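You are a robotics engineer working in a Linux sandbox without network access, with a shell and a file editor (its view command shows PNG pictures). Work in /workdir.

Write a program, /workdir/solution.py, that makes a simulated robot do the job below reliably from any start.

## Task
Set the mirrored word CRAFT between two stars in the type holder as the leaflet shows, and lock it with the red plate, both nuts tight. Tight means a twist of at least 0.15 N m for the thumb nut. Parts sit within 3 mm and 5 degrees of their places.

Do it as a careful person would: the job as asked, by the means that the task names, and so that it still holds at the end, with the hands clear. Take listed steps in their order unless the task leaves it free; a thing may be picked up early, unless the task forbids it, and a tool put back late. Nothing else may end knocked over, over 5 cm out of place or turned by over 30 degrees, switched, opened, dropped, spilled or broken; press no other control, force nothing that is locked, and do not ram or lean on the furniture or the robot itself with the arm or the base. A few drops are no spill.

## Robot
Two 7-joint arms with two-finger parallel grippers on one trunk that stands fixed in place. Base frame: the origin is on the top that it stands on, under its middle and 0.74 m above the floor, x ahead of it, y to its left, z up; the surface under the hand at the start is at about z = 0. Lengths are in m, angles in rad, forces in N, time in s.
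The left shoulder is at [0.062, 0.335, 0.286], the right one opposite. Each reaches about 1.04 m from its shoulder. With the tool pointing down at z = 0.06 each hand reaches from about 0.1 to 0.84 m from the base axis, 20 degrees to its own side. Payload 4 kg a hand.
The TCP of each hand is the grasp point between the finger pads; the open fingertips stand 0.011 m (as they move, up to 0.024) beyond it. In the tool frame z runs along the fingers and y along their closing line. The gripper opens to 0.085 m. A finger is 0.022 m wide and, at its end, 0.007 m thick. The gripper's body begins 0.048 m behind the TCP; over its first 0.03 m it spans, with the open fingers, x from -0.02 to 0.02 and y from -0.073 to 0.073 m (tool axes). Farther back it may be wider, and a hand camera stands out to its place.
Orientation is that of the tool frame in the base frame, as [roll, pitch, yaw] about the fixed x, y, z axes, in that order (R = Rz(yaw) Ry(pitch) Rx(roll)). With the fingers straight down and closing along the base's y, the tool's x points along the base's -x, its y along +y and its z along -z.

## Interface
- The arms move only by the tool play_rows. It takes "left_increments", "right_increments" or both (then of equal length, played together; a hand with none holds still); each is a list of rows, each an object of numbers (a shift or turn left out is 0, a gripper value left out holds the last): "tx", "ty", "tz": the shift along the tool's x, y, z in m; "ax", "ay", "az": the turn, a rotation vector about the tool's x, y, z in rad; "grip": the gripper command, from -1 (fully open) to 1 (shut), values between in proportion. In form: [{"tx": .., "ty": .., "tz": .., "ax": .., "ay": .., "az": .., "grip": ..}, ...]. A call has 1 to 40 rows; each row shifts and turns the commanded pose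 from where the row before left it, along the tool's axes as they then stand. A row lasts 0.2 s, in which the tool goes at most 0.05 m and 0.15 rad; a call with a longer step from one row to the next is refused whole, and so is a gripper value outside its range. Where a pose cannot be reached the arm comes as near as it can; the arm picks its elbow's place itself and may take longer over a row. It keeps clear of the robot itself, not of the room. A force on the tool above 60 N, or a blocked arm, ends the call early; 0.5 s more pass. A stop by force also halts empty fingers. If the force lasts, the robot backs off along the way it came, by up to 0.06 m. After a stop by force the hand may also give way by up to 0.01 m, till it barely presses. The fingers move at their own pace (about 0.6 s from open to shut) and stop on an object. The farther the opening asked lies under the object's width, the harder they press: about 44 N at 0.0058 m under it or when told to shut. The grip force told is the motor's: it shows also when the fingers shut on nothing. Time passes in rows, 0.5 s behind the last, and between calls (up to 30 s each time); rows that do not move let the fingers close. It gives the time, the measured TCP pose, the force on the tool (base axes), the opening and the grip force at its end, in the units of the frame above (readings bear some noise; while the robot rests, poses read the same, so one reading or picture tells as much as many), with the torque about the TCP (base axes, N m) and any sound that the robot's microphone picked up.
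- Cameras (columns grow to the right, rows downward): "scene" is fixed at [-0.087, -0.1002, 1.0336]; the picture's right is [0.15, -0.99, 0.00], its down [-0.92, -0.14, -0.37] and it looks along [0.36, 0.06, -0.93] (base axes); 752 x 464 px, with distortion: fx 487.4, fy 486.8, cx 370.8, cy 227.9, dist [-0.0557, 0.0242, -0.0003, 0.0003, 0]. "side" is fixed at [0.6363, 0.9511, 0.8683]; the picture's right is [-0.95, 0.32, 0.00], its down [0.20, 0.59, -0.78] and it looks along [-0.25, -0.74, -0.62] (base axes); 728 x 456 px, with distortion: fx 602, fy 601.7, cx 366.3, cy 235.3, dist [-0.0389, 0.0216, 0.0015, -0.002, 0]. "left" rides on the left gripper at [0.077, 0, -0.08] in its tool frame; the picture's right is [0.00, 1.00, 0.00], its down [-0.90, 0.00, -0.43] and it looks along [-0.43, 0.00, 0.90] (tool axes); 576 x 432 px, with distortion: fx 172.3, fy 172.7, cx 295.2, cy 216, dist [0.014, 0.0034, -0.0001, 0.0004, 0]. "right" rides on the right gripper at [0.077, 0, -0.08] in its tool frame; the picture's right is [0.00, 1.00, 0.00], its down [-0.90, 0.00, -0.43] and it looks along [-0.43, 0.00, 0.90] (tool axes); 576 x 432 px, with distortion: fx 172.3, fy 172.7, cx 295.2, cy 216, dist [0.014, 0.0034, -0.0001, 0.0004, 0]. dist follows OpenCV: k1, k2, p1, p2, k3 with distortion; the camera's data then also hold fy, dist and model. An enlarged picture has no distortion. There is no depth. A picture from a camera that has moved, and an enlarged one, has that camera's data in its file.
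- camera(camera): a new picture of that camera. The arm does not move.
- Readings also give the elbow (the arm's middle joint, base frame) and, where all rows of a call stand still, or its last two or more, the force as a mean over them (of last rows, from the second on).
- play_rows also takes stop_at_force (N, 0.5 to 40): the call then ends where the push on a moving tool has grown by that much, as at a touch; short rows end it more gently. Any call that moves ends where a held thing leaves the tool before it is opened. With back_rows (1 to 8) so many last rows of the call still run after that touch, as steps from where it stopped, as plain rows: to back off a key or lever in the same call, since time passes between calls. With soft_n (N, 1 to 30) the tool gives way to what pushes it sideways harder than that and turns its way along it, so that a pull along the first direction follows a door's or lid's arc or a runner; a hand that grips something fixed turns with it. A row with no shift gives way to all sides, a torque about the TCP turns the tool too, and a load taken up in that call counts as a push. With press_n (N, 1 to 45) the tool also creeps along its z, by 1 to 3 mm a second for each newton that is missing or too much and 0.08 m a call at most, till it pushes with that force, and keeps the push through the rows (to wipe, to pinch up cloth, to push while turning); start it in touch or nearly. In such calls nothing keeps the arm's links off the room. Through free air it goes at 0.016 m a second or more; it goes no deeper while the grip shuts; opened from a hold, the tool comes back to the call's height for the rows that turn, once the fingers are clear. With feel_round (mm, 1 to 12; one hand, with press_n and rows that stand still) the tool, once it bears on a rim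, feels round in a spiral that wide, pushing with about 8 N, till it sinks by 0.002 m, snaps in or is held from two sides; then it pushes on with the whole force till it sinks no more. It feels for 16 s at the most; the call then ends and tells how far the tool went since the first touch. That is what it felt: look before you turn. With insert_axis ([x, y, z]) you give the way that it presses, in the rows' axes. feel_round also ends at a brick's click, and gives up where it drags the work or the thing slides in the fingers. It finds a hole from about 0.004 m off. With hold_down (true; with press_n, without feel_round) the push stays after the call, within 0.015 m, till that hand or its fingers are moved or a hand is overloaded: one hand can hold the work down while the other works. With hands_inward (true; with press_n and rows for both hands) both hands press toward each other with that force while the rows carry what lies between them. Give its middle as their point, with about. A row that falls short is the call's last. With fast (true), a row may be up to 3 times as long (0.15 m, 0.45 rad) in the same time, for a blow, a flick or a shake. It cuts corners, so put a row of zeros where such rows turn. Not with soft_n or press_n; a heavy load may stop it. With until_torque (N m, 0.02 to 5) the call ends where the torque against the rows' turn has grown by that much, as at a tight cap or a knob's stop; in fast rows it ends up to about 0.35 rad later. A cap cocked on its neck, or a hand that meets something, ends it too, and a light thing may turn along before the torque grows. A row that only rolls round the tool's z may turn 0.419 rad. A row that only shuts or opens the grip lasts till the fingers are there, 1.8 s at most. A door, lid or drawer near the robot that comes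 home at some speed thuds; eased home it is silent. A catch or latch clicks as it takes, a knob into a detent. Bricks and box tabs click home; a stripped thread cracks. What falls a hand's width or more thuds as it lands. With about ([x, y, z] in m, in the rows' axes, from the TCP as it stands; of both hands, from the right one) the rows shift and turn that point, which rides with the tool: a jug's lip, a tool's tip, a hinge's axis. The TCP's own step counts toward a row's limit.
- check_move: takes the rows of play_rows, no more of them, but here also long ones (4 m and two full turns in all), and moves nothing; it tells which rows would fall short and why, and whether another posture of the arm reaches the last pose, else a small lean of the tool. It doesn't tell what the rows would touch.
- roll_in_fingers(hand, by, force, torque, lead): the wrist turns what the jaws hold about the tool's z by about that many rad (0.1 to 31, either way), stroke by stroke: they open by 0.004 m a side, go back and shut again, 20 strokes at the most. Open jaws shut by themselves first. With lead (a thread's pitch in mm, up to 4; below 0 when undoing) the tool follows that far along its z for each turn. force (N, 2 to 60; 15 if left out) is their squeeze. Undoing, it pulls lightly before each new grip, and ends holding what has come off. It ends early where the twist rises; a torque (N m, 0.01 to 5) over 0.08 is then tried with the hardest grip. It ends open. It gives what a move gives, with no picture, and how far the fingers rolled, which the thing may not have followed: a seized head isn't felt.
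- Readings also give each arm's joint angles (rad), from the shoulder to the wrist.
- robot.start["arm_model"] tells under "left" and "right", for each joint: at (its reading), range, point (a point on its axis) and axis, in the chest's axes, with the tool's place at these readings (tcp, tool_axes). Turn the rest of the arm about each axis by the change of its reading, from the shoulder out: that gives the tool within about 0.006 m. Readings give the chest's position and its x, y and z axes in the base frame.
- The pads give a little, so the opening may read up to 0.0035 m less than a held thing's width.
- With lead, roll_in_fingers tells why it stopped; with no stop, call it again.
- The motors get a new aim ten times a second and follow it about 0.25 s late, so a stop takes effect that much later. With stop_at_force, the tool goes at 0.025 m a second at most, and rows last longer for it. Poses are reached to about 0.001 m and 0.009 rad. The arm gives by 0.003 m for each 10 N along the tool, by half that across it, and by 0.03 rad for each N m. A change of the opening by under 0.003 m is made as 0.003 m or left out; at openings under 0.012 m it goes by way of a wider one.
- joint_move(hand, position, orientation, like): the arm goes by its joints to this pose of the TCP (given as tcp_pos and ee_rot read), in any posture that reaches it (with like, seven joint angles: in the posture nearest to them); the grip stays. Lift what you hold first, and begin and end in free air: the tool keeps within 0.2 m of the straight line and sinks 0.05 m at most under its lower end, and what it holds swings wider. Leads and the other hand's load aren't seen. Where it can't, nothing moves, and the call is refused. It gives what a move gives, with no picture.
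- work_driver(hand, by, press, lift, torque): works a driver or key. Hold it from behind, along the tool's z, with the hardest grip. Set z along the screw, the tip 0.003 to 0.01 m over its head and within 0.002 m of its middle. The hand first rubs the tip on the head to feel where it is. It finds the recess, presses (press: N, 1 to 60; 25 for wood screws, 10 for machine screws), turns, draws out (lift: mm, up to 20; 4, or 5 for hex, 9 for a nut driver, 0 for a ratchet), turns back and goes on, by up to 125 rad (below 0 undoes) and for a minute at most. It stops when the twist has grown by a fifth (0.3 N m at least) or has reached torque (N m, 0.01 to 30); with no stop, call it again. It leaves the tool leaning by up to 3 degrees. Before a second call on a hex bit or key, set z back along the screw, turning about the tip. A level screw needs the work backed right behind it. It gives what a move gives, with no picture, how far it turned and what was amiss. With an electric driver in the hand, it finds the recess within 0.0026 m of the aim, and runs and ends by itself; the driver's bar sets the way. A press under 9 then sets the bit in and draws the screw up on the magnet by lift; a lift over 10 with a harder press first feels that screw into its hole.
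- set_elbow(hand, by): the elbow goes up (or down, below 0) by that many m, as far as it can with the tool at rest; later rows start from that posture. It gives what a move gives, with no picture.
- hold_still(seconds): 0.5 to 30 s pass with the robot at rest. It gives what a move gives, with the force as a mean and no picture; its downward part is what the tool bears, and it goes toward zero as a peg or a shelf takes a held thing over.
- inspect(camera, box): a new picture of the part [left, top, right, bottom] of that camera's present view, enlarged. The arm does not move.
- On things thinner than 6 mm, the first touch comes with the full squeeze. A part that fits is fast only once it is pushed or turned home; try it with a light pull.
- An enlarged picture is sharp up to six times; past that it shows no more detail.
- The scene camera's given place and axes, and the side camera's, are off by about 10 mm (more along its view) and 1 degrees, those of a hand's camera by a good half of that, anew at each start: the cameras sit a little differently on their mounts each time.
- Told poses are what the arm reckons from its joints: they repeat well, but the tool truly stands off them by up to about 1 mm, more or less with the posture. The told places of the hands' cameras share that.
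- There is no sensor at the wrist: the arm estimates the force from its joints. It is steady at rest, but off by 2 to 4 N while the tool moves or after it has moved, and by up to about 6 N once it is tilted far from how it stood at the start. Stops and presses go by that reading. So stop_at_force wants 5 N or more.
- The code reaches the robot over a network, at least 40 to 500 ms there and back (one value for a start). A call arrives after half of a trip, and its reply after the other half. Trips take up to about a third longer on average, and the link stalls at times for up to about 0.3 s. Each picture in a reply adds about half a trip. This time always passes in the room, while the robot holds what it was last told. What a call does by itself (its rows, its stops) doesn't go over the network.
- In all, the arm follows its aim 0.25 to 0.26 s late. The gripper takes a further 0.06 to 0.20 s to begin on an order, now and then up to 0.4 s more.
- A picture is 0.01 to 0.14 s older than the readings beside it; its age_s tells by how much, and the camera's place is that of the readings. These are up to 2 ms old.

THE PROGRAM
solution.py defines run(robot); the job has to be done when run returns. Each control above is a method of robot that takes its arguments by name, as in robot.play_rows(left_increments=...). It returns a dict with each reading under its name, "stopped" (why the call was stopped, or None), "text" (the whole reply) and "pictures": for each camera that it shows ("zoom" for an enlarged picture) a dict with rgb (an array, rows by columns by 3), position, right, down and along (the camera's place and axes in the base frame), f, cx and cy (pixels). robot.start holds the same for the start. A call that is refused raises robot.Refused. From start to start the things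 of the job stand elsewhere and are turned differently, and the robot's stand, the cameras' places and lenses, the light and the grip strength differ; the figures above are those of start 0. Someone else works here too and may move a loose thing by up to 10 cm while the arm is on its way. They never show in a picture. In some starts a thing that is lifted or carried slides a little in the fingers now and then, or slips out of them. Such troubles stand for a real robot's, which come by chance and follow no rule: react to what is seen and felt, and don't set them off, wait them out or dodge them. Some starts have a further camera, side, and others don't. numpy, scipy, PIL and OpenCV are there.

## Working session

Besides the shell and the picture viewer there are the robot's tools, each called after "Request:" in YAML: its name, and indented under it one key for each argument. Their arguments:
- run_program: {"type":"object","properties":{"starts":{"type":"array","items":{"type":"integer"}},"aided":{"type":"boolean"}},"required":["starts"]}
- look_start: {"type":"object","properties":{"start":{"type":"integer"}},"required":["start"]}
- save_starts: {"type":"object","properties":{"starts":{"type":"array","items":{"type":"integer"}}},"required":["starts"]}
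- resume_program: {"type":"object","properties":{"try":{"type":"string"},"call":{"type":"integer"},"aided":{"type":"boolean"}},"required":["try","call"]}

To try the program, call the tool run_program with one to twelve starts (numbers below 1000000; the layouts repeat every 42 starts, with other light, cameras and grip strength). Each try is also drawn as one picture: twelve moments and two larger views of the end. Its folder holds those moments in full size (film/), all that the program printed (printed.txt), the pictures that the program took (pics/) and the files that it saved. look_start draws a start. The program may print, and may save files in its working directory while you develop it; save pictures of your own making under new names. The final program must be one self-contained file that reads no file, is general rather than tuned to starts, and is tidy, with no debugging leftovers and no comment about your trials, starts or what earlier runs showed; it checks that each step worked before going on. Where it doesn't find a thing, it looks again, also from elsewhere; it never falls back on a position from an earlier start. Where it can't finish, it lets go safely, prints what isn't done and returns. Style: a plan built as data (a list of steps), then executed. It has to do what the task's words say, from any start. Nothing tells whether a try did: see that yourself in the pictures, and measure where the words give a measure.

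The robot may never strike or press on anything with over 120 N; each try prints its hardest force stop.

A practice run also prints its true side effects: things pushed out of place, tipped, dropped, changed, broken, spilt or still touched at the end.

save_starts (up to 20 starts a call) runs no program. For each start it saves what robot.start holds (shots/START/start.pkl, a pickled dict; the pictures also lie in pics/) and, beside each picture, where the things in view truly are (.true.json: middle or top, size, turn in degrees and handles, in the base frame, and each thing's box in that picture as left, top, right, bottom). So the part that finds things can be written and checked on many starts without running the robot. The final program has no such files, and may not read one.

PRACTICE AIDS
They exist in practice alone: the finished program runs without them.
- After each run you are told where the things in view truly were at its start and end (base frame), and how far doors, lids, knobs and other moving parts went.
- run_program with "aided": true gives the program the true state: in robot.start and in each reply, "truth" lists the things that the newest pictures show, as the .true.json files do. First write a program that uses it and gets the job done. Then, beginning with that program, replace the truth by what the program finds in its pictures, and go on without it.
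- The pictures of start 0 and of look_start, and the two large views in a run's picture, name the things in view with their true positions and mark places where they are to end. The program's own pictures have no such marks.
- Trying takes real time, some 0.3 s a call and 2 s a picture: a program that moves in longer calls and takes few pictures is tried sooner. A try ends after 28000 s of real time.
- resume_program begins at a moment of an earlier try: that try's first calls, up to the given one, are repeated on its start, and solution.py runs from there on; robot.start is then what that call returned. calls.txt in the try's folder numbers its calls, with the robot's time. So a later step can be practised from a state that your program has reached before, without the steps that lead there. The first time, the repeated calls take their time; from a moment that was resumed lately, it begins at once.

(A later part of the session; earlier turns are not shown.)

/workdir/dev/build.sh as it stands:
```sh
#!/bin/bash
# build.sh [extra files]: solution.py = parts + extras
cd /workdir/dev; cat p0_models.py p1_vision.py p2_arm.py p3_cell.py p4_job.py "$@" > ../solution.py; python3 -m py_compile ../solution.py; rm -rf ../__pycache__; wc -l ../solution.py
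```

Request:
run_program:
  starts: [2021,2022,2024,2028,2031,2032,2033,2035,2039,2034,2025,2037]

```text
start 2021: the program ran to its end; ended at 845 s after 643 calls; force stops 0; side effects: none; picture: runs/045_start2021/film.png
truly, at the start (base frame, m): type holder middle [0.428, -0.016, 0.019], turned -179.0 degrees; star type block middle [0.466, -0.103, 0.014], turned 82.0 degrees; letter t type block middle [0.687, -0.066, 0.014], turned 81.0 degrees; letter f type block middle [0.798, -0.143, 0.014], turned 50.0 degrees; letter a type block middle [0.75, 0.056, 0.014], turned -62.0 degrees; letter r type block middle [0.568, -0.081, 0.014], turned -123.0 degrees; letter c type block middle [0.531, -0.135, 0.014], turned 62.0 degrees; star type block middle [0.543, 0.25, 0.014], turned -35.0 degrees; keeper plate middle [0.299, -0.126, 0.015], turned -170.0 degrees; thumb nut middle [0.483, 0.062, 0.006], turned 7.0 degrees; thumb nut middle [0.238, 0.167, 0.006], turned 177.0 degrees; leaflet middle [0.643, -0.359, 0.133], turned -171.0 degrees; plate rest middle [0.299, -0.126, 0.006], turned -170.0 degrees; letter k type block middle [0.71, -0.02, 0.014], turned 177.0 degrees; letter l type block middle [0.77, -0.09, 0.014], turned -177.0 degrees
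truly, at the end (base frame, m): type holder middle [0.427, -0.017, 0.019], turned -179.0 degrees; star type block middle [0.545, -0.015, 0.026], turned -179.0 degrees; letter t type block middle [0.528, -0.015, 0.026], turned -179.0 degrees; letter f type block middle [0.51, -0.015, 0.026], turned -179.0 degrees; letter a type block middle [0.491, -0.016, 0.026], turned -179.0 degrees; letter r type block middle [0.47, -0.016, 0.026], turned -179.0 degrees; letter c type block middle [0.45, -0.017, 0.026], turned -179.0 degrees; star type block middle [0.432, -0.018, 0.026], turned -179.0 degrees; keeper plate middle [0.488, -0.017, 0.023], turned -179.0 degrees; thumb nut middle [0.59, -0.014, 0.032], turned -157.0 degrees; thumb nut middle [0.386, -0.018, 0.032], turned 102.0 degrees; leaflet middle [0.643, -0.359, 0.133], turned -171.0 degrees; plate rest middle [0.299, -0.126, 0.006], turned -170.0 degrees
Done: find the leaflet
Setback in 'find the parts': block C is no longer where it was
Done: find the parts
Done: set block 1, *
Done: set block 2, T
Done: set block 3, F
Done: set block 4, A
Done: set block 5, R
Done: set block 6, C
Done: set block 7, *
Done: lay the plate on
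Done: put a nut on the stud at the free end
Done: tighten the nut at the free end
Done: put a nut on the stud at the handle
Done: tighten the nut at the handle
Done: take the hands away

start 2022: the program ran to its end; ended at 1596 s after 1142 calls; force stops 0; side effects: none; picture: runs/045_start2022/film.png
truly, at the start (base frame, m): type holder middle [0.524, 0.005, 0.019], turned -6.0 degrees; star type block middle [0.464, -0.105, 0.014], turned 85.0 degrees; letter t type block middle [0.195, 0.147, 0.014], turned -169.0 degrees; letter f type block middle [0.525, 0.127, 0.014], turned 110.0 degrees; letter a type block middle [0.462, -0.155, 0.014], turned 32.0 degrees; letter r type block middle [0.372, 0.194, 0.014], turned -31.0 degrees; letter c type block middle [0.412, -0.227, 0.014], turned 8.0 degrees; star type block middle [0.159, 0.211, 0.014], turned 154.0 degrees; keeper plate middle [0.767, 0.123, 0.015], turned 11.0 degrees; thumb nut middle [0.595, -0.124, 0.006], turned 98.0 degrees; thumb nut middle [0.713, -0.15, 0.006], turned 36.0 degrees; leaflet middle [0.378, 0.368, 0.133], turned -2.0 degrees; letter k type block middle [0.29, 0.02, 0.014], turned -3.0 degrees; letter l type block middle [0.23, 0.09, 0.014], turned 3.0 degrees; plate rest middle [0.767, 0.123, 0.006], turned 11.0 degrees
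truly, at the end (base frame, m): type holder middle [0.522, 0.0, 0.019], turned -6.0 degrees; star type block middle [0.405, 0.012, 0.026], turned -6.0 degrees; letter t type block middle [0.422, 0.011, 0.026], turned -6.0 degrees; letter f type block middle [0.44, 0.009, 0.026], turned -6.0 degrees; letter a type block middle [0.459, 0.007, 0.026], turned -6.0 degrees; letter r type block middle [0.48, 0.005, 0.026], turned -6.0 degrees; letter c type block middle [0.499, 0.003, 0.026], turned -6.0 degrees; star type block middle [0.517, 0.001, 0.026], turned -6.0 degrees; keeper plate middle [0.461, 0.007, 0.023], turned -6.0 degrees; thumb nut middle [0.563, -0.004, 0.032], turned 87.0 degrees; thumb nut middle [0.36, 0.017, 0.032], turned 19.0 degrees; leaflet middle [0.378, 0.368, 0.133], turned -2.0 degrees
Done: find the leaflet
Done: find the parts
Done: set block 1, *
Done: set block 2, T
Done: set block 3, F
Done: set block 4, A
Done: set block 5, R
Done: set block 6, C
Done: set block 7, *
Done: lay the plate on
Setback in 'put a nut on the stud at the free end': the nut is upside down
Done: find the parts
Setback in 'stand up what has fallen': the right arm did not close its fingers on the nut
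Done: find the parts
Done: stand up what has fallen
Done: find the parts
Done: stand up what has fallen
Done: put a nut on the stud at the free end
Done: tighten the nut at the free end
Setback in 'put a nut on the stud at the handle': the nut is upside down
Done: find the parts
Done: stand up what has fallen
Done: find the parts
Done: stand up what has fallen
Setback in 'put a nut on the stud at the handle': the nut is upside down
Done: find the parts
Done: stand up what has fallen
Done: find the parts
Done: stand up what has fallen
Setback in 'put a nut on the stud at the handle': the nut slipped out of the fingers
Done: find the parts
Setback in 'put a nut on the stud at the handle': the nut is upside down
Done: find the parts
Setback in 'stand up what has fallen': the nut slipped out of the fingers
Done: find the parts
Done: stand up what has fallen
Done: find the parts
Done: stand up what has fallen
Done: put a nut on the stud at the handle
Done: tighten the nut at the handle
Done: take the hands away

start 2024: the program ran to its end; ended at 891 s after 633 calls; force stops 0; side effects: none; picture: runs/045_start2024/film.png
truly, at the start (base frame, m): type holder middle [0.468, -0.023, 0.019], turned 87.0 degrees; star type block middle [0.604, -0.014, 0.014], turned -128.0 degrees; letter t type block middle [0.81, -0.137, 0.014], turned -77.0 degrees; letter f type block middle [0.798, 0.108, 0.014], turned -133.0 degrees; letter a type block middle [0.599, 0.105, 0.014], turned -126.0 degrees; letter r type block middle [0.718, 0.097, 0.014], turned 165.0 degrees; letter c type block middle [0.765, 0.216, 0.014], turned 92.0 degrees; star type block middle [0.629, -0.15, 0.014], turned -122.0 degrees; keeper plate middle [0.296, -0.111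, 0.015], turned -160.0 degrees; thumb nut middle [0.327, 0.125, 0.006], turned 176.0 degrees; thumb nut middle [0.325, 0.176, 0.006], turned 46.0 degrees; leaflet middle [0.428, -0.347, 0.133], turned 179.0 degrees; plate rest middle [0.296, -0.111, 0.006], turned -160.0 degrees
truly, at the end (base frame, m): type holder middle [0.469, -0.022, 0.019], turned 87.0 degrees; star type block middle [0.464, -0.139, 0.026], turned 87.0 degrees; letter t type block middle [0.464, -0.122, 0.026], turned 87.0 degrees; letter f type block middle [0.465, -0.105, 0.026], turned 87.0 degrees; letter a type block middle [0.466, -0.085, 0.026], turned 87.0 degrees; letter r type block middle [0.467, -0.064, 0.026], turned 87.0 degrees; letter c type block middle [0.468, -0.044, 0.026], turned 87.0 degrees; star type block middle [0.469, -0.026, 0.026], turned 87.0 degrees; keeper plate middle [0.466, -0.082, 0.023], turned 87.0 degrees; thumb nut middle [0.47, 0.019, 0.032], turned -110.0 degrees; thumb nut middle [0.461, -0.184, 0.032], turned 123.0 degrees; leaflet middle [0.428, -0.347, 0.133], turned 179.0 degrees; plate rest middle [0.296, -0.111, 0.006], turned -160.0 degrees
Done: find the leaflet
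Done: find the parts
Done: set block 1, *
Done: set block 2, T
Done: set block 3, F
Done: set block 4, A
Done: set block 5, R
Done: set block 6, C
Done: set block 7, *
Done: lay the plate on
Done: put a nut on the stud at the free end
Done: tighten the nut at the free end
Done: put a nut on the stud at the handle
Done: tighten the nut at the handle
Done: take the hands away

start 2028: the program ran to its end; ended at 978 s after 657 calls; force stops 0; side effects: none; picture: runs/045_start2028/film.png
truly, at the start (base frame, m): type holder middle [0.463, -0.01, 0.019], turned -180.0 degrees; star type block middle [0.518, -0.135, 0.014], turned -152.0 degrees; letter t type block middle [0.697, -0.062, 0.014], turned 87.0 degrees; letter f type block middle [0.494, 0.132, 0.014], turned 122.0 degrees; letter a type block middle [0.646, 0.18, 0.014], turned -169.0 degrees; letter r type block middle [0.618, -0.147, 0.014], turned 20.0 degrees; letter c type block middle [0.586, 0.177, 0.014], turned 116.0 degrees; star type block middle [0.643, -0.073, 0.014], turned 165.0 degrees; keeper plate middle [0.246, -0.143, 0.015], turned 179.0 degrees; thumb nut middle [0.295, 0.112, 0.006], turned -151.0 degrees; thumb nut middle [0.247, 0.048, 0.006], turned -67.0 degrees; leaflet middle [0.473, -0.354, 0.133], turned -180.0 degrees; plate rest middle [0.246, -0.143, 0.006], turned 179.0 degrees
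truly, at the end (base frame, m): type holder middle [0.46, -0.01, 0.019], turned -180.0 degrees; star type block middle [0.578, -0.009, 0.026], turned -180.0 degrees; letter t type block middle [0.561, -0.009, 0.026], turned -180.0 degrees; letter f type block middle [0.544, -0.009, 0.026], turned -180.0 degrees; letter a type block middle [0.524, -0.009, 0.026], turned -180.0 degrees; letter r type block middle [0.503, -0.009, 0.026], turned -180.0 degrees; letter c type block middle [0.484, -0.009, 0.026], turned -180.0 degrees; star type block middle [0.465, -0.009, 0.026], turned -180.0 degrees; keeper plate middle [0.522, -0.01, 0.023], turned -180.0 degrees; thumb nut middle [0.623, -0.009, 0.032], turned 134.0 degrees; thumb nut middle [0.419, -0.01, 0.032], turned -118.0 degrees; leaflet middle [0.473, -0.354, 0.133], turned -180.0 degrees; plate rest middle [0.246, -0.143, 0.006], turned 179.0 degrees
Done: find the leaflet
Done: find the parts
Done: set block 1, *
Done: set block 2, T
Done: set block 3, F
Done: set block 4, A
Done: set block 5, R
Done: set block 6, C
Done: set block 7, *
Done: lay the plate on
Done: put a nut on the stud at the free end
Done: tighten the nut at the free end
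Setback in 'put a nut on the stud at the handle': the nut slipped out of the fingers
Done: find the parts
Done: put a nut on the stud at the handle
Done: tighten the nut at the handle
Done: take the hands away

start 2031: the program ran to its end; ended at 878 s after 617 calls; force stops 0; side effects: none; picture: runs/045_start2031/film.png
truly, at the start (base frame, m): type holder middle [0.412, -0.018, 0.019], turned -178.0 degrees; star type block middle [0.553, -0.096, 0.014], turned 58.0 degrees; letter t type block middle [0.407, -0.125, 0.014], turned 12.0 degrees; letter f type block middle [0.719, -0.161, 0.014], turned -144.0 degrees; letter a type block middle [0.604, 0.116, 0.014], turned 76.0 degrees; letter r type block middle [0.548, -0.185, 0.014], turned -158.0 degrees; letter c type block middle [0.415, 0.094, 0.014], turned 104.0 degrees; star type block middle [0.637, -0.113, 0.014], turned 120.0 degrees; keeper plate middle [0.27, -0.183, 0.015], turned 179.0 degrees; thumb nut middle [0.361, 0.084, 0.006], turned 114.0 degrees; thumb nut middle [0.305, 0.178, 0.006], turned -141.0 degrees; leaflet middle [0.523, -0.369, 0.133], turned 170.0 degrees; plate rest middle [0.27, -0.183, 0.006], turned 179.0 degrees; letter k type block middle [0.71, -0.02, 0.014], turned 177.0 degrees; letter l type block middle [0.77, -0.09, 0.014], turned -177.0 degrees
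truly, at the end (base frame, m): type holder middle [0.411, -0.018, 0.019], turned -178.0 degrees; star type block middle [0.415, -0.018, 0.026], turned -178.0 degrees; letter t type block middle [0.512, -0.015, 0.026], turned -178.0 degrees; letter f type block middle [0.494, -0.016, 0.026], turned -178.0 degrees; letter a type block middle [0.475, -0.017, 0.026], turned -178.0 degrees; letter r type block middle [0.454, -0.017, 0.026], turned -178.0 degrees; letter c type block middle [0.434, -0.018, 0.026], turned -178.0 degrees; star type block middle [0.529, -0.015, 0.026], turned -178.0 degrees; keeper plate middle [0.472, -0.017, 0.023], turned -178.0 degrees; thumb nut middle [0.574, -0.014, 0.032], turned -73.0 degrees; thumb nut middle [0.37, -0.02, 0.032], turned 152.0 degrees; leaflet middle [0.523, -0.369, 0.133], turned 170.0 degrees; plate rest middle [0.27, -0.183, 0.006], turned 179.0 degrees
Done: find the leaflet
Done: find the parts
Done: set block 1, *
Done: set block 2, T
Done: set block 3, F
Done: set block 4, A
Done: set block 5, R
Done: set block 6, C
Done: set block 7, *
Done: lay the plate on
Done: put a nut on the stud at the free end
Setback in 'tighten the nut at the free end': the wrist is hindered from turning the nut
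Done: find the parts
Setback in 'tighten the nut at the free end': the wrist is hindered from turning the nut
Done: find the parts
Done: tighten the nut at the free end
Done: put a nut on the stud at the handle
Done: tighten the nut at the handle
Done: take the hands away

start 2032: the program ran to its end; ended at 1045 s after 693 calls; force stops 0; side effects: none; picture: runs/045_start2032/film.png
truly, at the start (base frame, m): type holder middle [0.697, 0.033, 0.019], turned 6.0 degrees; star type block middle [0.539, -0.044, 0.014], turned 75.0 degrees; letter t type block middle [0.321, 0.035, 0.014], turned -75.0 degrees; letter f type block middle [0.369, 0.175, 0.014], turned -166.0 degrees; letter a type block middle [0.419, 0.107, 0.014], turned 34.0 degrees; letter r type block middle [0.444, -0.015, 0.014], turned -173.0 degrees; letter c type block middle [0.316, -0.146, 0.014], turned -153.0 degrees; star type block middle [0.545, -0.127, 0.014], turned 86.0 degrees; keeper plate middle [0.74, 0.142, 0.015], turned 4.0 degrees; thumb nut middle [0.608, -0.085, 0.006], turned 97.0 degrees; thumb nut middle [0.925, -0.005, 0.006], turned -14.0 degrees; leaflet middle [0.601, 0.342, 0.133], turned 4.0 degrees; letter k type block middle [0.39, 0.02, 0.014], turned -3.0 degrees; letter l type block middle [0.33, 0.09, 0.014], turned 3.0 degrees; plate rest middle [0.74, 0.142, 0.006], turned 4.0 degrees
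truly, at the end (base frame, m): type holder middle [0.668, 0.05, 0.019], turned 6.0 degrees; star type block middle [0.551, 0.038, 0.026], turned 6.0 degrees; letter t type block middle [0.568, 0.04, 0.026], turned 6.0 degrees; letter f type block middle [0.585, 0.041, 0.026], turned 6.0 degrees; letter a type block middle [0.605, 0.044, 0.026], turned 6.0 degrees; letter r type block middle [0.626, 0.046, 0.026], turned 6.0 degrees; letter c type block middle [0.645, 0.048, 0.026], turned 6.0 degrees; star type block middle [0.664, 0.05, 0.026], turned 6.0 degrees; keeper plate middle [0.608, 0.044, 0.023], turned 6.0 degrees; thumb nut middle [0.506, 0.034, 0.032], turned 89.0 degrees; thumb nut middle [0.709, 0.055, 0.032], turned -173.0 degrees; leaflet middle [0.601, 0.342, 0.133], turned 4.0 degrees; letter l type block middle [0.33, 0.09, 0.014], turned 3.0 degrees; letter k type block middle [0.39, 0.02, 0.014], turned -3.0 degrees
Done: find the leaflet
Done: find the parts
Done: draw the holder within reach
Done: set block 1, *
Done: set block 2, T
Done: set block 3, F
Done: set block 4, A
Done: set block 5, R
Done: set block 6, C
Done: set block 7, *
Done: lay the plate on
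Done: put a nut on the stud at the free end
Done: tighten the nut at the free end
Done: put a nut on the stud at the handle
Done: tighten the nut at the handle
Done: take the hands away

start 2033: the program ran to its end; ended at 825 s after 596 calls; force stops 0; side effects: none; picture: runs/045_start2033/film.png
truly, at the start (base frame, m): type holder middle [0.466, 0.027, 0.019], turned 97.0 degrees; star type block middle [0.696, -0.172, 0.014], turned -37.0 degrees; letter t type block middle [0.623, 0.104, 0.014], turned 97.0 degrees; letter f type block middle [0.643, -0.181, 0.014], turned -71.0 degrees; letter a type block middle [0.601, 0.025, 0.014], turned -135.0 degrees; letter r type block middle [0.581, -0.089, 0.014], turned 132.0 degrees; letter c type block middle [0.821, -0.038, 0.014], turned -136.0 degrees; star type block middle [0.725, 0.212, 0.014], turned 76.0 degrees; keeper plate middle [0.223, -0.068, 0.015], turned -179.0 degrees; thumb nut middle [0.27, 0.035, 0.006], turned 160.0 degrees; thumb nut middle [0.335, 0.016, 0.006], turned 53.0 degrees; leaflet middle [0.626, -0.349, 0.133], turned 173.0 degrees; plate rest middle [0.223, -0.068, 0.006], turned -179.0 degrees; letter k type block middle [0.71, -0.02, 0.014], turned 177.0 degrees; letter l type block middle [0.77, -0.09, 0.014], turned -177.0 degrees
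truly, at the end (base frame, m): type holder middle [0.466, 0.028, 0.019], turned 97.0 degrees; star type block middle [0.481, -0.089, 0.026], turned 97.0 degrees; letter t type block middle [0.479, -0.072, 0.026], turned 97.0 degrees; letter f type block middle [0.476, -0.055, 0.026], turned 97.0 degrees; letter a type block middle [0.474, -0.036, 0.026], turned 97.0 degrees; letter r type block middle [0.472, -0.015, 0.026], turned 97.0 degrees; letter c type block middle [0.469, 0.005, 0.026], turned 98.0 degrees; star type block middle [0.466, 0.023, 0.026], turned 97.0 degrees; keeper plate middle [0.474, -0.033, 0.023], turned -82.0 degrees; thumb nut middle [0.461, 0.069, 0.032], turned 36.0 degrees; thumb nut middle [0.487, -0.134, 0.032], turned 138.0 degrees; leaflet middle [0.626, -0.349, 0.133], turned 173.0 degrees
Done: find the leaflet
Setback in 'find the parts': block R is no longer where it was
Done: find the parts
Done: set block 1, *
Done: set block 2, T
Done: set block 3, F
Done: set block 4, A
Done: set block 5, R
Done: set block 6, C
Done: set block 7, *
Done: lay the plate on
Done: put a nut on the stud at the free end
Done: tighten the nut at the free end
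Done: put a nut on the stud at the handle
Done: tighten the nut at the handle
Done: take the hands away

start 2035: the program ran to its end; ended at 834 s after 607 calls; force stops 0; side effects: none; picture: runs/045_start2035/film.png
truly, at the start (base frame, m): type holder middle [0.451, -0.043, 0.019], turned 178.0 degrees; star type block middle [0.703, -0.082, 0.014], turned 161.0 degrees; letter t type block middle [0.764, -0.159, 0.014], turned -18.0 degrees; letter f type block middle [0.751, -0.233, 0.014], turned 113.0 degrees; letter a type block middle [0.472, -0.109, 0.014], turned -104.0 degrees; letter r type block middle [0.426, 0.057, 0.014], turned 30.0 degrees; letter c type block middle [0.747, 0.159, 0.014], turned -138.0 degrees; star type block middle [0.867, 0.146, 0.014], turned 95.0 degrees; keeper plate middle [0.39, -0.219, 0.015], turned 178.0 degrees; thumb nut middle [0.443, 0.105, 0.006], turned 90.0 degrees; thumb nut middle [0.32, 0.183, 0.006], turned -153.0 degrees; leaflet middle [0.518, -0.407, 0.133], turned 180.0 degrees; plate rest middle [0.39, -0.219, 0.006], turned 178.0 degrees; letter k type block middle [0.71, -0.02, 0.014], turned 177.0 degrees; letter l type block middle [0.77, -0.09, 0.014], turned -177.0 degrees
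truly, at the end (base frame, m): type holder middle [0.45, -0.043, 0.019], turned 178.0 degrees; star type block middle [0.568, -0.048, 0.026], turned 178.0 degrees; letter t type block middle [0.551, -0.047, 0.026], turned 178.0 degrees; letter f type block middle [0.534, -0.047, 0.026], turned 178.0 degrees; letter a type block middle [0.514, -0.046, 0.026], turned 178.0 degrees; letter r type block middle [0.493, -0.045, 0.026], turned 178.0 degrees; letter c type block middle [0.473, -0.044, 0.026], turned 178.0 degrees; star type block middle [0.455, -0.043, 0.026], turned 178.0 degrees; keeper plate middle [0.511, -0.046, 0.023], turned 178.0 degrees; thumb nut middle [0.613, -0.05, 0.032], turned -25.0 degrees; thumb nut middle [0.409, -0.042, 0.032], turned 139.0 degrees; leaflet middle [0.518, -0.407, 0.133], turned 180.0 degrees; plate rest middle [0.39, -0.219, 0.006], turned 178.0 degrees
Done: find the leaflet
Done: find the parts
Done: set block 1, *
Done: set block 2, T
Done: set block 3, F
Done: set block 4, A
Done: set block 5, R
Setback in 'set block 6, C': the C slipped out of the fingers
Done: find the parts
Done: set block 6, C
Done: set block 7, *
Done: lay the plate on
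Done: put a nut on the stud at the free end
Done: tighten the nut at the free end
Done: put a nut on the stud at the handle
Done: tighten the nut at the handle
Done: take the hands away

start 2039: the program ran to its end; ended at 791 s after 637 calls; force stops 0; side effects: none; picture: runs/045_start2039/film.png
truly, at the start (base frame, m): type holder middle [0.391, -0.031, 0.019], turned -179.0 degrees; star type block middle [0.637, -0.142, 0.014], turned -107.0 degrees; letter t type block middle [0.495, 0.1, 0.014], turned -165.0 degrees; letter f type block middle [0.695, 0.242, 0.014], turned 103.0 degrees; letter a type block middle [0.631, -0.054, 0.014], turned 33.0 degrees; letter r type block middle [0.632, 0.175, 0.014], turned 176.0 degrees; letter c type block middle [0.812, 0.089, 0.014], turned -174.0 degrees; star type block middle [0.542, 0.207, 0.014], turned 169.0 degrees; keeper plate middle [0.242, -0.146, 0.015], turned -179.0 degrees; thumb nut middle [0.345, 0.177, 0.006], turned 94.0 degrees; thumb nut middle [0.227, 0.03, 0.006], turned 171.0 degrees; leaflet middle [0.462, -0.355, 0.133], turned -174.0 degrees; plate rest middle [0.242, -0.146, 0.006], turned -179.0 degrees
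truly, at the end (base frame, m): type holder middle [0.389, -0.031, 0.019], turned -179.0 degrees; star type block middle [0.394, -0.032, 0.026], turned -179.0 degrees; letter t type block middle [0.49, -0.03, 0.026], turned -179.0 degrees; letter f type block middle [0.473, -0.03, 0.026], turned -179.0 degrees; letter a type block middle [0.453, -0.031, 0.026], turned -179.0 degrees; letter r type block middle [0.432, -0.031, 0.026], turned -179.0 degrees; letter c type block middle [0.413, -0.031, 0.026], turned -179.0 degrees; star type block middle [0.507, -0.03, 0.026], turned -179.0 degrees; keeper plate middle [0.45, -0.03, 0.023], turned -179.0 degrees; thumb nut middle [0.552, -0.029, 0.032], turned 23.0 degrees; thumb nut middle [0.348, -0.032, 0.032], turned 108.0 degrees; leaflet middle [0.462, -0.355, 0.133], turned -174.0 degrees; plate rest middle [0.242, -0.146, 0.006], turned -179.0 degrees
Done: find the leaflet
Setback in 'find the parts': block T is no longer where it was
Done: find the parts
Done: set block 1, *
Done: set block 2, T
Done: set block 3, F
Done: set block 4, A
Done: set block 5, R
Done: set block 6, C
Done: set block 7, *
Done: lay the plate on
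Done: put a nut on the stud at the free end
Done: tighten the nut at the free end
Done: put a nut on the stud at the handle
Done: tighten the nut at the handle
Done: take the hands away

start 2034: the program ran to its end; ended at 844 s after 597 calls; force stops 0; side effects: none; picture: runs/045_start2034/film.png
truly, at the start (base frame, m): type holder middle [0.279, 0.011, 0.019], turned -99.0 degrees; star type block middle [0.463, 0.22, 0.014], turned -59.0 degrees; letter t type block middle [0.459, 0.278, 0.014], turned 80.0 degrees; letter f type block middle [0.323, 0.364, 0.014], turned 146.0 degrees; letter a type block middle [0.419, 0.076, 0.014], turned 108.0 degrees; letter r type block middle [0.16, 0.029, 0.014], turned -74.0 degrees; letter c type block middle [0.135, 0.255, 0.014], turned -159.0 degrees; star type block middle [0.201, 0.334, 0.014], turned -38.0 degrees; keeper plate middle [0.414, -0.2, 0.015], turned -104.0 degrees; thumb nut middle [0.094, -0.084, 0.006], turned -77.0 degrees; thumb nut middle [0.242, -0.208, 0.006], turned -60.0 degrees; leaflet middle [0.634, 0.224, 0.133], turned -84.0 degrees; letter l type block middle [0.34, 0.32, 0.014], turned -87.0 degrees; plate rest middle [0.414, -0.2, 0.006], turned -104.0 degrees; letter k type block middle [0.27, 0.26, 0.014], turned -93.0 degrees
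truly, at the end (base frame, m): type holder middle [0.28, 0.011, 0.019], turned -99.0 degrees; star type block middle [0.298, 0.127, 0.026], turned -99.0 degrees; letter t type block middle [0.296, 0.11, 0.026], turned -99.0 degrees; letter f type block middle [0.293, 0.093, 0.026], turned -99.0 degrees; letter a type block middle [0.29, 0.074, 0.026], turned -99.0 degrees; letter r type block middle [0.287, 0.053, 0.026], turned -99.0 degrees; letter c type block middle [0.283, 0.033, 0.026], turned -99.0 degrees; star type block middle [0.28, 0.015, 0.026], turned -99.0 degrees; keeper plate middle [0.289, 0.071, 0.023], turned 81.0 degrees; thumb nut middle [0.273, -0.03, 0.032], turned -130.0 degrees; thumb nut middle [0.305, 0.172, 0.032], turned 160.0 degrees; letter l type block middle [0.34, 0.32, 0.014], turned -87.0 degrees; letter k type block middle [0.27, 0.26, 0.014], turned -93.0 degrees; washi tape middle [0.685, -0.6, 0.008], turned -79.0 degrees
Done: find the leaflet
Done: find the parts
Done: set block 1, *
Done: set block 2, T
Done: set block 3, F
Done: set block 4, A
Done: set block 5, R
Done: set block 6, C
Done: set block 7, *
Done: lay the plate on
Done: put a nut on the stud at the free end
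Done: tighten the nut at the free end
Done: put a nut on the stud at the handle
Done: tighten the nut at the handle
Done: take the hands away

start 2025: the program ran to its end; ended at 1065 s after 747 calls; force stops 0; side effects: none; picture: runs/045_start2025/film.png
truly, at the start (base frame, m): type holder middle [0.33, -0.194, 0.019], turned -96.0 degrees; star type block middle [0.29, 0.027, 0.014], turned -65.0 degrees; letter t type block middle [0.568, 0.269, 0.014], turned 107.0 degrees; letter f type block middle [0.15, 0.142, 0.014], turned 7.0 degrees; letter a type block middle [0.348, 0.052, 0.014], turned 19.0 degrees; letter r type block middle [0.213, 0.082, 0.014], turned -133.0 degrees; letter c type block middle [0.247, -0.094, 0.014], turned -102.0 degrees; star type block middle [0.259, 0.176, 0.014], turned -75.0 degrees; keeper plate middle [0.457, -0.269, 0.015], turned -85.0 degrees; thumb nut middle [0.236, -0.256, 0.006], turned 14.0 degrees; thumb nut middle [0.194, -0.34, 0.006], turned -66.0 degrees; leaflet middle [0.635, 0.002, 0.133], turned -97.0 degrees; letter l type block middle [0.39, 0.17, 0.014], turned -87.0 degrees; letter k type block middle [0.32, 0.11, 0.014], turned -93.0 degrees; plate rest middle [0.457, -0.269, 0.006], turned -85.0 degrees; eraser middle [0.72, -0.6, 0.006], turned -104.0 degrees
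truly, at the end (base frame, m): type holder middle [0.331, -0.194, 0.019], turned -96.0 degrees; star type block middle [0.331, -0.189, 0.026], turned -96.0 degrees; letter t type block middle [0.341, -0.094, 0.026], turned -96.0 degrees; letter f type block middle [0.339, -0.111, 0.026], turned -96.0 degrees; letter a type block middle [0.337, -0.131, 0.026], turned -96.0 degrees; letter r type block middle [0.335, -0.152, 0.026], turned -96.0 degrees; letter c type block middle [0.333, -0.171, 0.026], turned -96.0 degrees; star type block middle [0.343, -0.077, 0.026], turned -96.0 degrees; keeper plate middle [0.336, -0.133, 0.023], turned 84.0 degrees; thumb nut middle [0.348, -0.032, 0.032], turned -174.0 degrees; thumb nut middle [0.326, -0.235, 0.032], turned -168.0 degrees; plate rest middle [0.45, -0.267, 0.006], turned -89.0 degrees
Done: find the leaflet
Setback in 'find the parts': block * is no longer where it was
Done: find the parts
Done: set block 1, *
Done: set block 2, T
Done: set block 3, F
Done: set block 4, A
Done: set block 5, R
Done: set block 6, C
Setback in 'set block 7, *': the * slipped out of the fingers
Done: find the parts
Done: stand up what has fallen
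Setback in 'set block 7, *': the * slipped out of the fingers
Done: find the parts
Done: set block 7, *
Setback in 'lay the plate on': the plate slipped out of the fingers
Done: find the parts
Done: lay the plate on
Done: put a nut on the stud at the free end
Done: tighten the nut at the free end
Done: put a nut on the stud at the handle
Done: tighten the nut at the handle
Done: take the hands away

start 2037: the program ran to its end; ended at 891 s after 604 calls; force stops 0; side effects: none; picture: runs/045_start2037/film.png
truly, at the start (base frame, m): type holder middle [0.33, -0.147, 0.019], turned -97.0 degrees; star type block middle [0.122, -0.107, 0.014], turned -135.0 degrees; letter t type block middle [0.428, 0.215, 0.014], turned 47.0 degrees; letter f type block middle [0.214, 0.187, 0.014], turned 139.0 degrees; letter a type block middle [0.11, 0.087, 0.014], turned -49.0 degrees; letter r type block middle [0.529, -0.261, 0.014], turned -139.0 degrees; letter c type block middle [0.452, -0.084, 0.014], turned -105.0 degrees; star type block middle [0.454, 0.055, 0.014], turned -133.0 degrees; keeper plate middle [0.436, -0.293, 0.015], turned -86.0 degrees; thumb nut middle [0.34, -0.371, 0.006], turned -147.0 degrees; thumb nut middle [0.185, -0.308, 0.006], turned -82.0 degrees; letter k type block middle [0.32, 0.11, 0.014], turned -93.0 degrees; plate rest middle [0.436, -0.293, 0.006], turned -86.0 degrees; letter l type block middle [0.39, 0.17, 0.014], turned -87.0 degrees; eraser middle [0.72, -0.6, 0.006], turned -104.0 degrees; leaflet middle [0.67, 0.036, 0.133], turned -89.0 degrees
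truly, at the end (base frame, m): type holder middle [0.33, -0.147, 0.019], turned -97.0 degrees; star type block middle [0.344, -0.03, 0.026], turned -97.0 degrees; letter t type block middle [0.342, -0.047, 0.026], turned -97.0 degrees; letter f type block middle [0.339, -0.064, 0.026], turned -97.0 degrees; letter a type block middle [0.337, -0.083, 0.026], turned -97.0 degrees; letter r type block middle [0.335, -0.104, 0.026], turned -97.0 degrees; letter c type block middle [0.333, -0.124, 0.026], turned -97.0 degrees; star type block middle [0.33, -0.142, 0.026], turned -97.0 degrees; keeper plate middle [0.337, -0.086, 0.023], turned 83.0 degrees; thumb nut middle [0.349, 0.015, 0.032], turned -136.0 degrees; thumb nut middle [0.325, -0.188, 0.032], turned 167.0 degrees; plate rest middle [0.436, -0.293, 0.006], turned -86.0 degrees
Done: find the leaflet
Setback in 'find the parts': block * is no longer where it was
Done: find the parts
Setback in 'set block 1, *': the * slipped out of the fingers
Done: find the parts
Done: set block 1, *
Done: set block 2, T
Done: set block 3, F
Done: set block 4, A
Done: set block 5, R
Done: set block 6, C
Done: set block 7, *
Done: lay the plate on
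Done: put a nut on the stud at the free end
Done: tighten the nut at the free end
Done: put a nut on the stud at the handle
Done: tighten the nut at the handle
Done: take the hands away
```

```bash
cd /workdir; dev/build.sh hook.py; ls runs/045_start2031; head -3 runs/045_start2031/calls.txt
```

```text
2247 ../solution.py
calls.txt
film
film.png
pics
printed.txt
solution.py
1 0.8 s play_rows
2 2.0 s play_rows
3 2.1 s camera
```

Request:
run_program:
  starts: [2031,2022]

```text
start 2031: the program ran to its end; ended at 831 s after 576 calls; force stops 0; side effects: none; picture: runs/046_start2031/film.png
truly, at the start (base frame, m): type holder middle [0.412, -0.018, 0.019], turned -178.0 degrees; star type block middle [0.553, -0.096, 0.014], turned 58.0 degrees; letter t type block middle [0.407, -0.125, 0.014], turned 12.0 degrees; letter f type block middle [0.719, -0.161, 0.014], turned -144.0 degrees; letter a type block middle [0.604, 0.116, 0.014], turned 76.0 degrees; letter r type block middle [0.548, -0.185, 0.014], turned -158.0 degrees; letter c type block middle [0.415, 0.094, 0.014], turned 104.0 degrees; star type block middle [0.637, -0.113, 0.014], turned 120.0 degrees; keeper plate middle [0.27, -0.183, 0.015], turned 179.0 degrees; thumb nut middle [0.361, 0.084, 0.006], turned 114.0 degrees; thumb nut middle [0.305, 0.178, 0.006], turned -141.0 degrees; leaflet middle [0.523, -0.369, 0.133], turned 170.0 degrees; plate rest middle [0.27, -0.183, 0.006], turned 179.0 degrees; letter k type block middle [0.71, -0.02, 0.014], turned 177.0 degrees; letter l type block middle [0.77, -0.09, 0.014], turned -177.0 degrees
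truly, at the end (base frame, m): type holder middle [0.412, -0.018, 0.019], turned -178.0 degrees; star type block middle [0.417, -0.018, 0.026], turned -178.0 degrees; letter t type block middle [0.513, -0.015, 0.026], turned -178.0 degrees; letter f type block middle [0.495, -0.016, 0.026], turned -178.0 degrees; letter a type block middle [0.476, -0.016, 0.026], turned -178.0 degrees; letter r type block middle [0.455, -0.017, 0.026], turned -178.0 degrees; letter c type block middle [0.435, -0.017, 0.026], turned -178.0 degrees; star type block middle [0.53, -0.015, 0.026], turned -178.0 degrees; keeper plate middle [0.473, -0.016, 0.023], turned -178.0 degrees; thumb nut middle [0.575, -0.013, 0.032], turned -71.0 degrees; thumb nut middle [0.371, -0.019, 0.032], turned 152.0 degrees; leaflet middle [0.523, -0.369, 0.133], turned 170.0 degrees; plate rest middle [0.27, -0.183, 0.006], turned 179.0 degrees
Done: find the leaflet
Done: find the parts
Done: set block 1, *
Done: set block 2, T
Done: set block 3, F
Done: set block 4, A
Done: set block 5, R
Done: set block 6, C
Done: set block 7, *
Done: lay the plate on
Done: put a nut on the stud at the free end
Done: tighten the nut at the free end
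Done: put a nut on the stud at the handle
Done: tighten the nut at the handle
Done: take the hands away
real time 822, sim 831, calls 576, pictures 117

start 2022: the program ran to its end; ended at 752 s after 556 calls; force stops 0; side effects: none; picture: runs/046_start2022/film.png
truly, at the start (base frame, m): type holder middle [0.524, 0.005, 0.019], turned -6.0 degrees; star type block middle [0.464, -0.105, 0.014], turned 85.0 degrees; letter t type block middle [0.195, 0.147, 0.014], turned -169.0 degrees; letter f type block middle [0.525, 0.127, 0.014], turned 110.0 degrees; letter a type block middle [0.462, -0.155, 0.014], turned 32.0 degrees; letter r type block middle [0.372, 0.194, 0.014], turned -31.0 degrees; letter c type block middle [0.412, -0.227, 0.014], turned 8.0 degrees; star type block middle [0.159, 0.211, 0.014], turned 154.0 degrees; keeper plate middle [0.767, 0.123, 0.015], turned 11.0 degrees; thumb nut middle [0.595, -0.124, 0.006], turned 98.0 degrees; thumb nut middle [0.713, -0.15, 0.006], turned 36.0 degrees; leaflet middle [0.378, 0.368, 0.133], turned -2.0 degrees; letter k type block middle [0.29, 0.02, 0.014], turned -3.0 degrees; letter l type block middle [0.23, 0.09, 0.014], turned 3.0 degrees; plate rest middle [0.767, 0.123, 0.006], turned 11.0 degrees
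truly, at the end (base frame, m): type holder middle [0.523, 0.005, 0.019], turned -6.0 degrees; star type block middle [0.406, 0.017, 0.026], turned -6.0 degrees; letter t type block middle [0.423, 0.015, 0.026], turned -6.0 degrees; letter f type block middle [0.44, 0.013, 0.026], turned -6.0 degrees; letter a type block middle [0.46, 0.012, 0.026], turned -6.0 degrees; letter r type block middle [0.481, 0.009, 0.026], turned -6.0 degrees; letter c type block middle [0.5, 0.008, 0.026], turned -6.0 degrees; star type block middle [0.519, 0.005, 0.026], turned -6.0 degrees; keeper plate middle [0.462, 0.012, 0.023], turned -6.0 degrees; thumb nut middle [0.361, 0.021, 0.032], turned 13.0 degrees; thumb nut middle [0.564, 0.001, 0.032], turned 18.0 degrees; leaflet middle [0.378, 0.368, 0.133], turned -2.0 degrees
Done: find the leaflet
Done: find the parts
Done: set block 1, *
Done: set block 2, T
Done: set block 3, F
Done: set block 4, A
Done: set block 5, R
Done: set block 6, C
Done: set block 7, *
Done: lay the plate on
Setback in 'put a nut on the stud at the free end': the right arm did not close its fingers on the nut
Done: find the parts
Done: put a nut on the stud at the free end
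Done: tighten the nut at the free end
Done: put a nut on the stud at the handle
Done: tighten the nut at the handle
Done: take the hands away
real time 778, sim 752, calls 556, pictures 128
```

```bash
cd /workdir; sed -n 360,480p runs/045_start2031/calls.txt | tr '\n' ';' ; echo; ls runs/045_start2031/pics | tail -50 | tr '\n' ' '; echo; grep -n "STEP 1[234]" runs/046_start2031/dbg.txt; sed -n '/STEP 13/,/STEP 14/p' runs/046_start2031/dbg.txt | cut -c1-220 | head -40
```

```text
360 392.7 s play_rows;361 394.1 s play_rows;362 395.4 s play_rows;363 395.6 s check_move;364 397.7 s play_rows;365 397.8 s inspect;366 397.9 s inspect;367 398.1 s inspect;368 398.8 s check_move;369 400.9 s play_rows;370 402.7 s play_rows;371 404.7 s play_rows;372 410.3 s play_rows;373 413.2 s play_rows;374 414.4 s play_rows;375 417.1 s play_rows;376 422.8 s play_rows;377 425.2 s play_rows;378 426.0 s play_rows;379 427.0 s play_rows;380 429.8 s play_rows;381 435.4 s play_rows;382 437.8 s play_rows;383 439.3 s play_rows;384 440.3 s play_rows;385 441.3 s play_rows;386 441.5 s check_move;387 443.9 s play_rows;388 444.0 s camera;389 445.4 s inspect;390 447.9 s play_rows;391 450.1 s set_elbow;392 450.2 s check_move;393 453.4 s play_rows;394 453.5 s inspect;395 453.6 s inspect;396 453.7 s inspect;397 454.4 s check_move;398 455.9 s play_rows;399 456.9 s play_rows;400 458.8 s play_rows;401 464.4 s play_rows;402 467.4 s play_rows;403 468.4 s play_rows;404 471.1 s play_rows;405 472.0 s play_rows;406 474.5 s play_rows;407 475.3 s play_rows;408 476.3 s play_rows;409 479.1 s play_rows;410 484.7 s play_rows;411 487.1 s play_rows;412 488.0 s play_rows;413 489.0 s play_rows;414 491.6 s play_rows;415 492.6 s play_rows;416 495.2 s play_rows;417 496.0 s play_rows;418 497.0 s play_rows;419 498.0 s play_rows;420 498.2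 s check_move;421 500.8 s play_rows;422 500.9 s camera;423 503.6 s play_rows;424 505.5 s set_elbow;425 505.6 s check_move;426 508.8 s play_rows;427 508.9 s inspect;428 509.0 s inspect;429 509.1 s inspect;430 509.8 s check_move;431 511.4 s play_rows;432 512.4 s play_rows;433 514.4 s play_rows;434 515.4 s play_rows;435 518.5 s play_rows;436 519.5 s play_rows;437 522.2 s play_rows;438 523.2 s play_rows;439 525.6 s play_rows;440 526.5 s play_rows;441 527.4 s play_rows;442 530.1 s play_rows;443 535.7 s play_rows;444 538.1 s play_rows;445 538.9 s play_rows;446 539.9 s play_rows;447 542.6 s play_rows;448 548.2 s play_rows;449 550.6 s play_rows;450 551.4 s play_rows;451 552.4 s play_rows;452 555.2 s play_rows;453 556.2 s play_rows;454 558.6 s play_rows;455 559.5 s play_rows;456 560.5 s play_rows;457 563.1 s play_rows;458 564.1 s play_rows;459 566.5 s play_rows;460 567.4 s play_rows;461 568.4 s play_rows;462 571.0 s play_rows;463 576.6 s play_rows;464 579.0 s play_rows;465 580.0 s play_rows;466 581.0 s play_rows;467 583.6 s play_rows;468 589.2 s play_rows;469 591.6 s play_rows;470 592.9 s play_rows;471 593.9 s play_rows;472 596.5 s play_rows;473 602.1 s play_rows;474 604.7 s play_rows;475 605.6 s play_rows;476 606.6 s play_rows;477 609.4 s play_rows;478 620.7 s roll_in_fingers;479 621.7 s play_rows;480 622.9 s play_rows;
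383_zoom.json 383_zoom.png 391_zoom.json 391_zoom.png 392_zoom.json 392_zoom.png 393_zoom.json 393_zoom.png 394_zoom.json 394_zoom.png 405_zoom.json 405_zoom.png 406_zoom.json 406_zoom.png 407_zoom.json 407_zoom.png 430_left.json 430_left.png 431_zoom.json 431_zoom.png 437_zoom.json 437_zoom.png 438_zoom.json 438_zoom.png 439_zoom.json 439_zoom.png 467_left.json 467_left.png 472_zoom.json 472_zoom.png 473_zoom.json 473_zoom.png 474_zoom.json 474_zoom.png 545_zoom.json 545_zoom.png 553_zoom.json 553_zoom.png 554_zoom.json 554_zoom.png 555_zoom.json 555_zoom.png 556_zoom.json 556_zoom.png 573_zoom.json 573_zoom.png 574_zoom.json 574_zoom.png 575_zoom.json 575_zoom.png 
388:[332 101 356.0] STEP 12 at call 332
424:[357 106 389.7] STEP 13 at call 357
482:[449 109 585.3] STEP 14 at call 449
[357 106 389.7] STEP 13 at call 357
[358 106 390.8] grip 33.0 -> 33.1 
[360 106 392.3] travel left (443.8 -47.8 140.0|46.5) err [-0.27 -0.30 2.20|-1.6 9.0 5.6] j [ 1.14  0.75  0.65  1.44 -0.47  1.1  -1.22] 
[363 109 392.3] fit sup 0.89 n [(118, 118), (243, 248), (130, 130)] (472.8 -17.0 -0.6|-178.3) d[-0.14 -0.35 -0.63|-1.1 -2.6 2.8] 
[363 109 392.3] fit sup 1.00 n [(0, 0), (28, 28), (28, 28)] (435.4 -17.9 12.0|-178.5) d[-0.24 -0.07 0.00|0.0 0.0 0.4] 
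[363 109 392.3] fit sup 0.87 n [(4, 4), (28, 28), (0, 0)] (476.0 -16.4 12.0|-178.3) d[-0.21 -0.07 0.00|0.0 0.0 3.1] 
[363 109 392.3] fit sup 1.00 n [(0, 0), (20, 20), (20, 20)] (416.8 -18.4 12.0|-178.0) d[-0.27 -0.10 0.00|0.0 0.0 1.3] 
[363 109 392.3] fit sup 1.00 n [(0, 0), (43, 43), (39, 39)] (455.0 -17.5 12.0|-178.8) d[-0.22 -0.04 0.00|0.0 0.0 -3.9] 
[363 109 392.3] fit sup 0.96 n [(22, 22), (22, 22), (0, 0)] (512.8 -15.3 12.0|-178.5) d[-0.02 -0.10 0.00|0.0 0.0 -2.3] 
[363 109 392.3] fit sup 0.79 n [(28, 30), (0, 0), (0, 0)] (574.5 -13.9 32.0|-178.3) d[0.26 -0.18 0.00|0.0 0.0 0.0] 
[363 109 392.3] fit sup 0.75 n [(20, 20), (24, 24), (0, 0)] (495.5 -16.3 12.0|-178.1) d[-0.15 -0.13 0.00|0.0 0.0 4.4] 
[363 109 392.3] fit sup 0.82 n [(20, 20), (20, 20), (0, 0)] (529.9 -15.4 12.0|-178.4) d[-0.06 -0.02 0.00|0.0 0.0 -2.0] 
[363 109 392.3] measure_holder True (472.8 -17.0 0.0|-178.3) seats C(37.4 -0.2 12.0|-0.2) A(-3.2 -0.5 12.0|0.0) *(56.0 -0.3 12.0|0.4) R(17.8 0.0 12.0|-0.4) T(-40.0 -0.5 12.0|-0.2) nut(-101.7 -0.2 32.0|0.0) plate(0.0 0.0 
[365 109 394.7] travel left (574.8 -14.0 109.3|46.7) err [-0.34 0.18 2.22|10.6 -4.0 -0.5] j [ 0.84  0.96  0.59  1.08 -0.5   1.24 -1.11] 
[366 109 395.7] straight False (574.8 -14.0 83.3|46.7) err [-0.75 -0.26 1.92|1.6 5.0 -0.6] F [1.0, -1.5, 0.3] 
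[367 109 396.5] straight False (574.8 -14.0 83.3|46.7) err [-0.25 -0.31 1.62|0.4 5.0 -0.5] F [0.7, -1.1, 0.2] 
[368 109 397.3] straight False (574.8 -14.0 83.3|46.7) err [-0.11 -0.17 0.02|1.6 -4.0 -0.5] F [0.0, -0.7, 2.2] 
[369 109 399.1] straight False (574.8 -14.0 59.3|46.7) err [0.02 0.26 0.62|3.6 -4.0 -0.5] F [1.3, -1.5, 2.3] 
[370 109 400.3] grip 22.2 -> 24.0 
[372 109 404.2] grip 33.0 -> 32.9 
[374 109 408.0] grip 22.2 -> 24.5 
[377 109 412.4] grip 33.0 -> 32.9 
[379 109 416.1] grip 22.2 -> 24.5 
[382 109 420.4] grip 33.0 -> 32.9 
[384 109 424.1] grip 22.2 -> 24.5 
[387 109 428.4] grip 33.0 -> 32.9 
[389 109 436.7] grip 22.2 -> 24.5 (6.2s)
[392 109 441.0] grip 33.0 -> 32.9 
[394 109 449.3] grip 22.2 -> 24.5 (6.3s)
[397 109 455.1] grip 33.0 -> 32.4 
[399 109 463.3] grip 22.2 -> 24.5 (5.9s)
[402 109 467.8] grip 33.0 -> 32.9 
[404 109 471.5] grip 22.2 -> 24.5 
[407 109 475.8] grip 33.0 -> 32.4 
[409 109 484.2] grip 22.2 -> 24.5 (5.7s)
[412 109 488.6] grip 33.0 -> 32.9 
[414 109 496.9] grip 22.2 -> 24.5 (6.0s)
[417 109 501.4] grip 33.0 -> 32.9 
[419 109 505.2] grip 22.2 -> 24.5 
[422 109 509.4] grip 33.0 -> 32.9 
```

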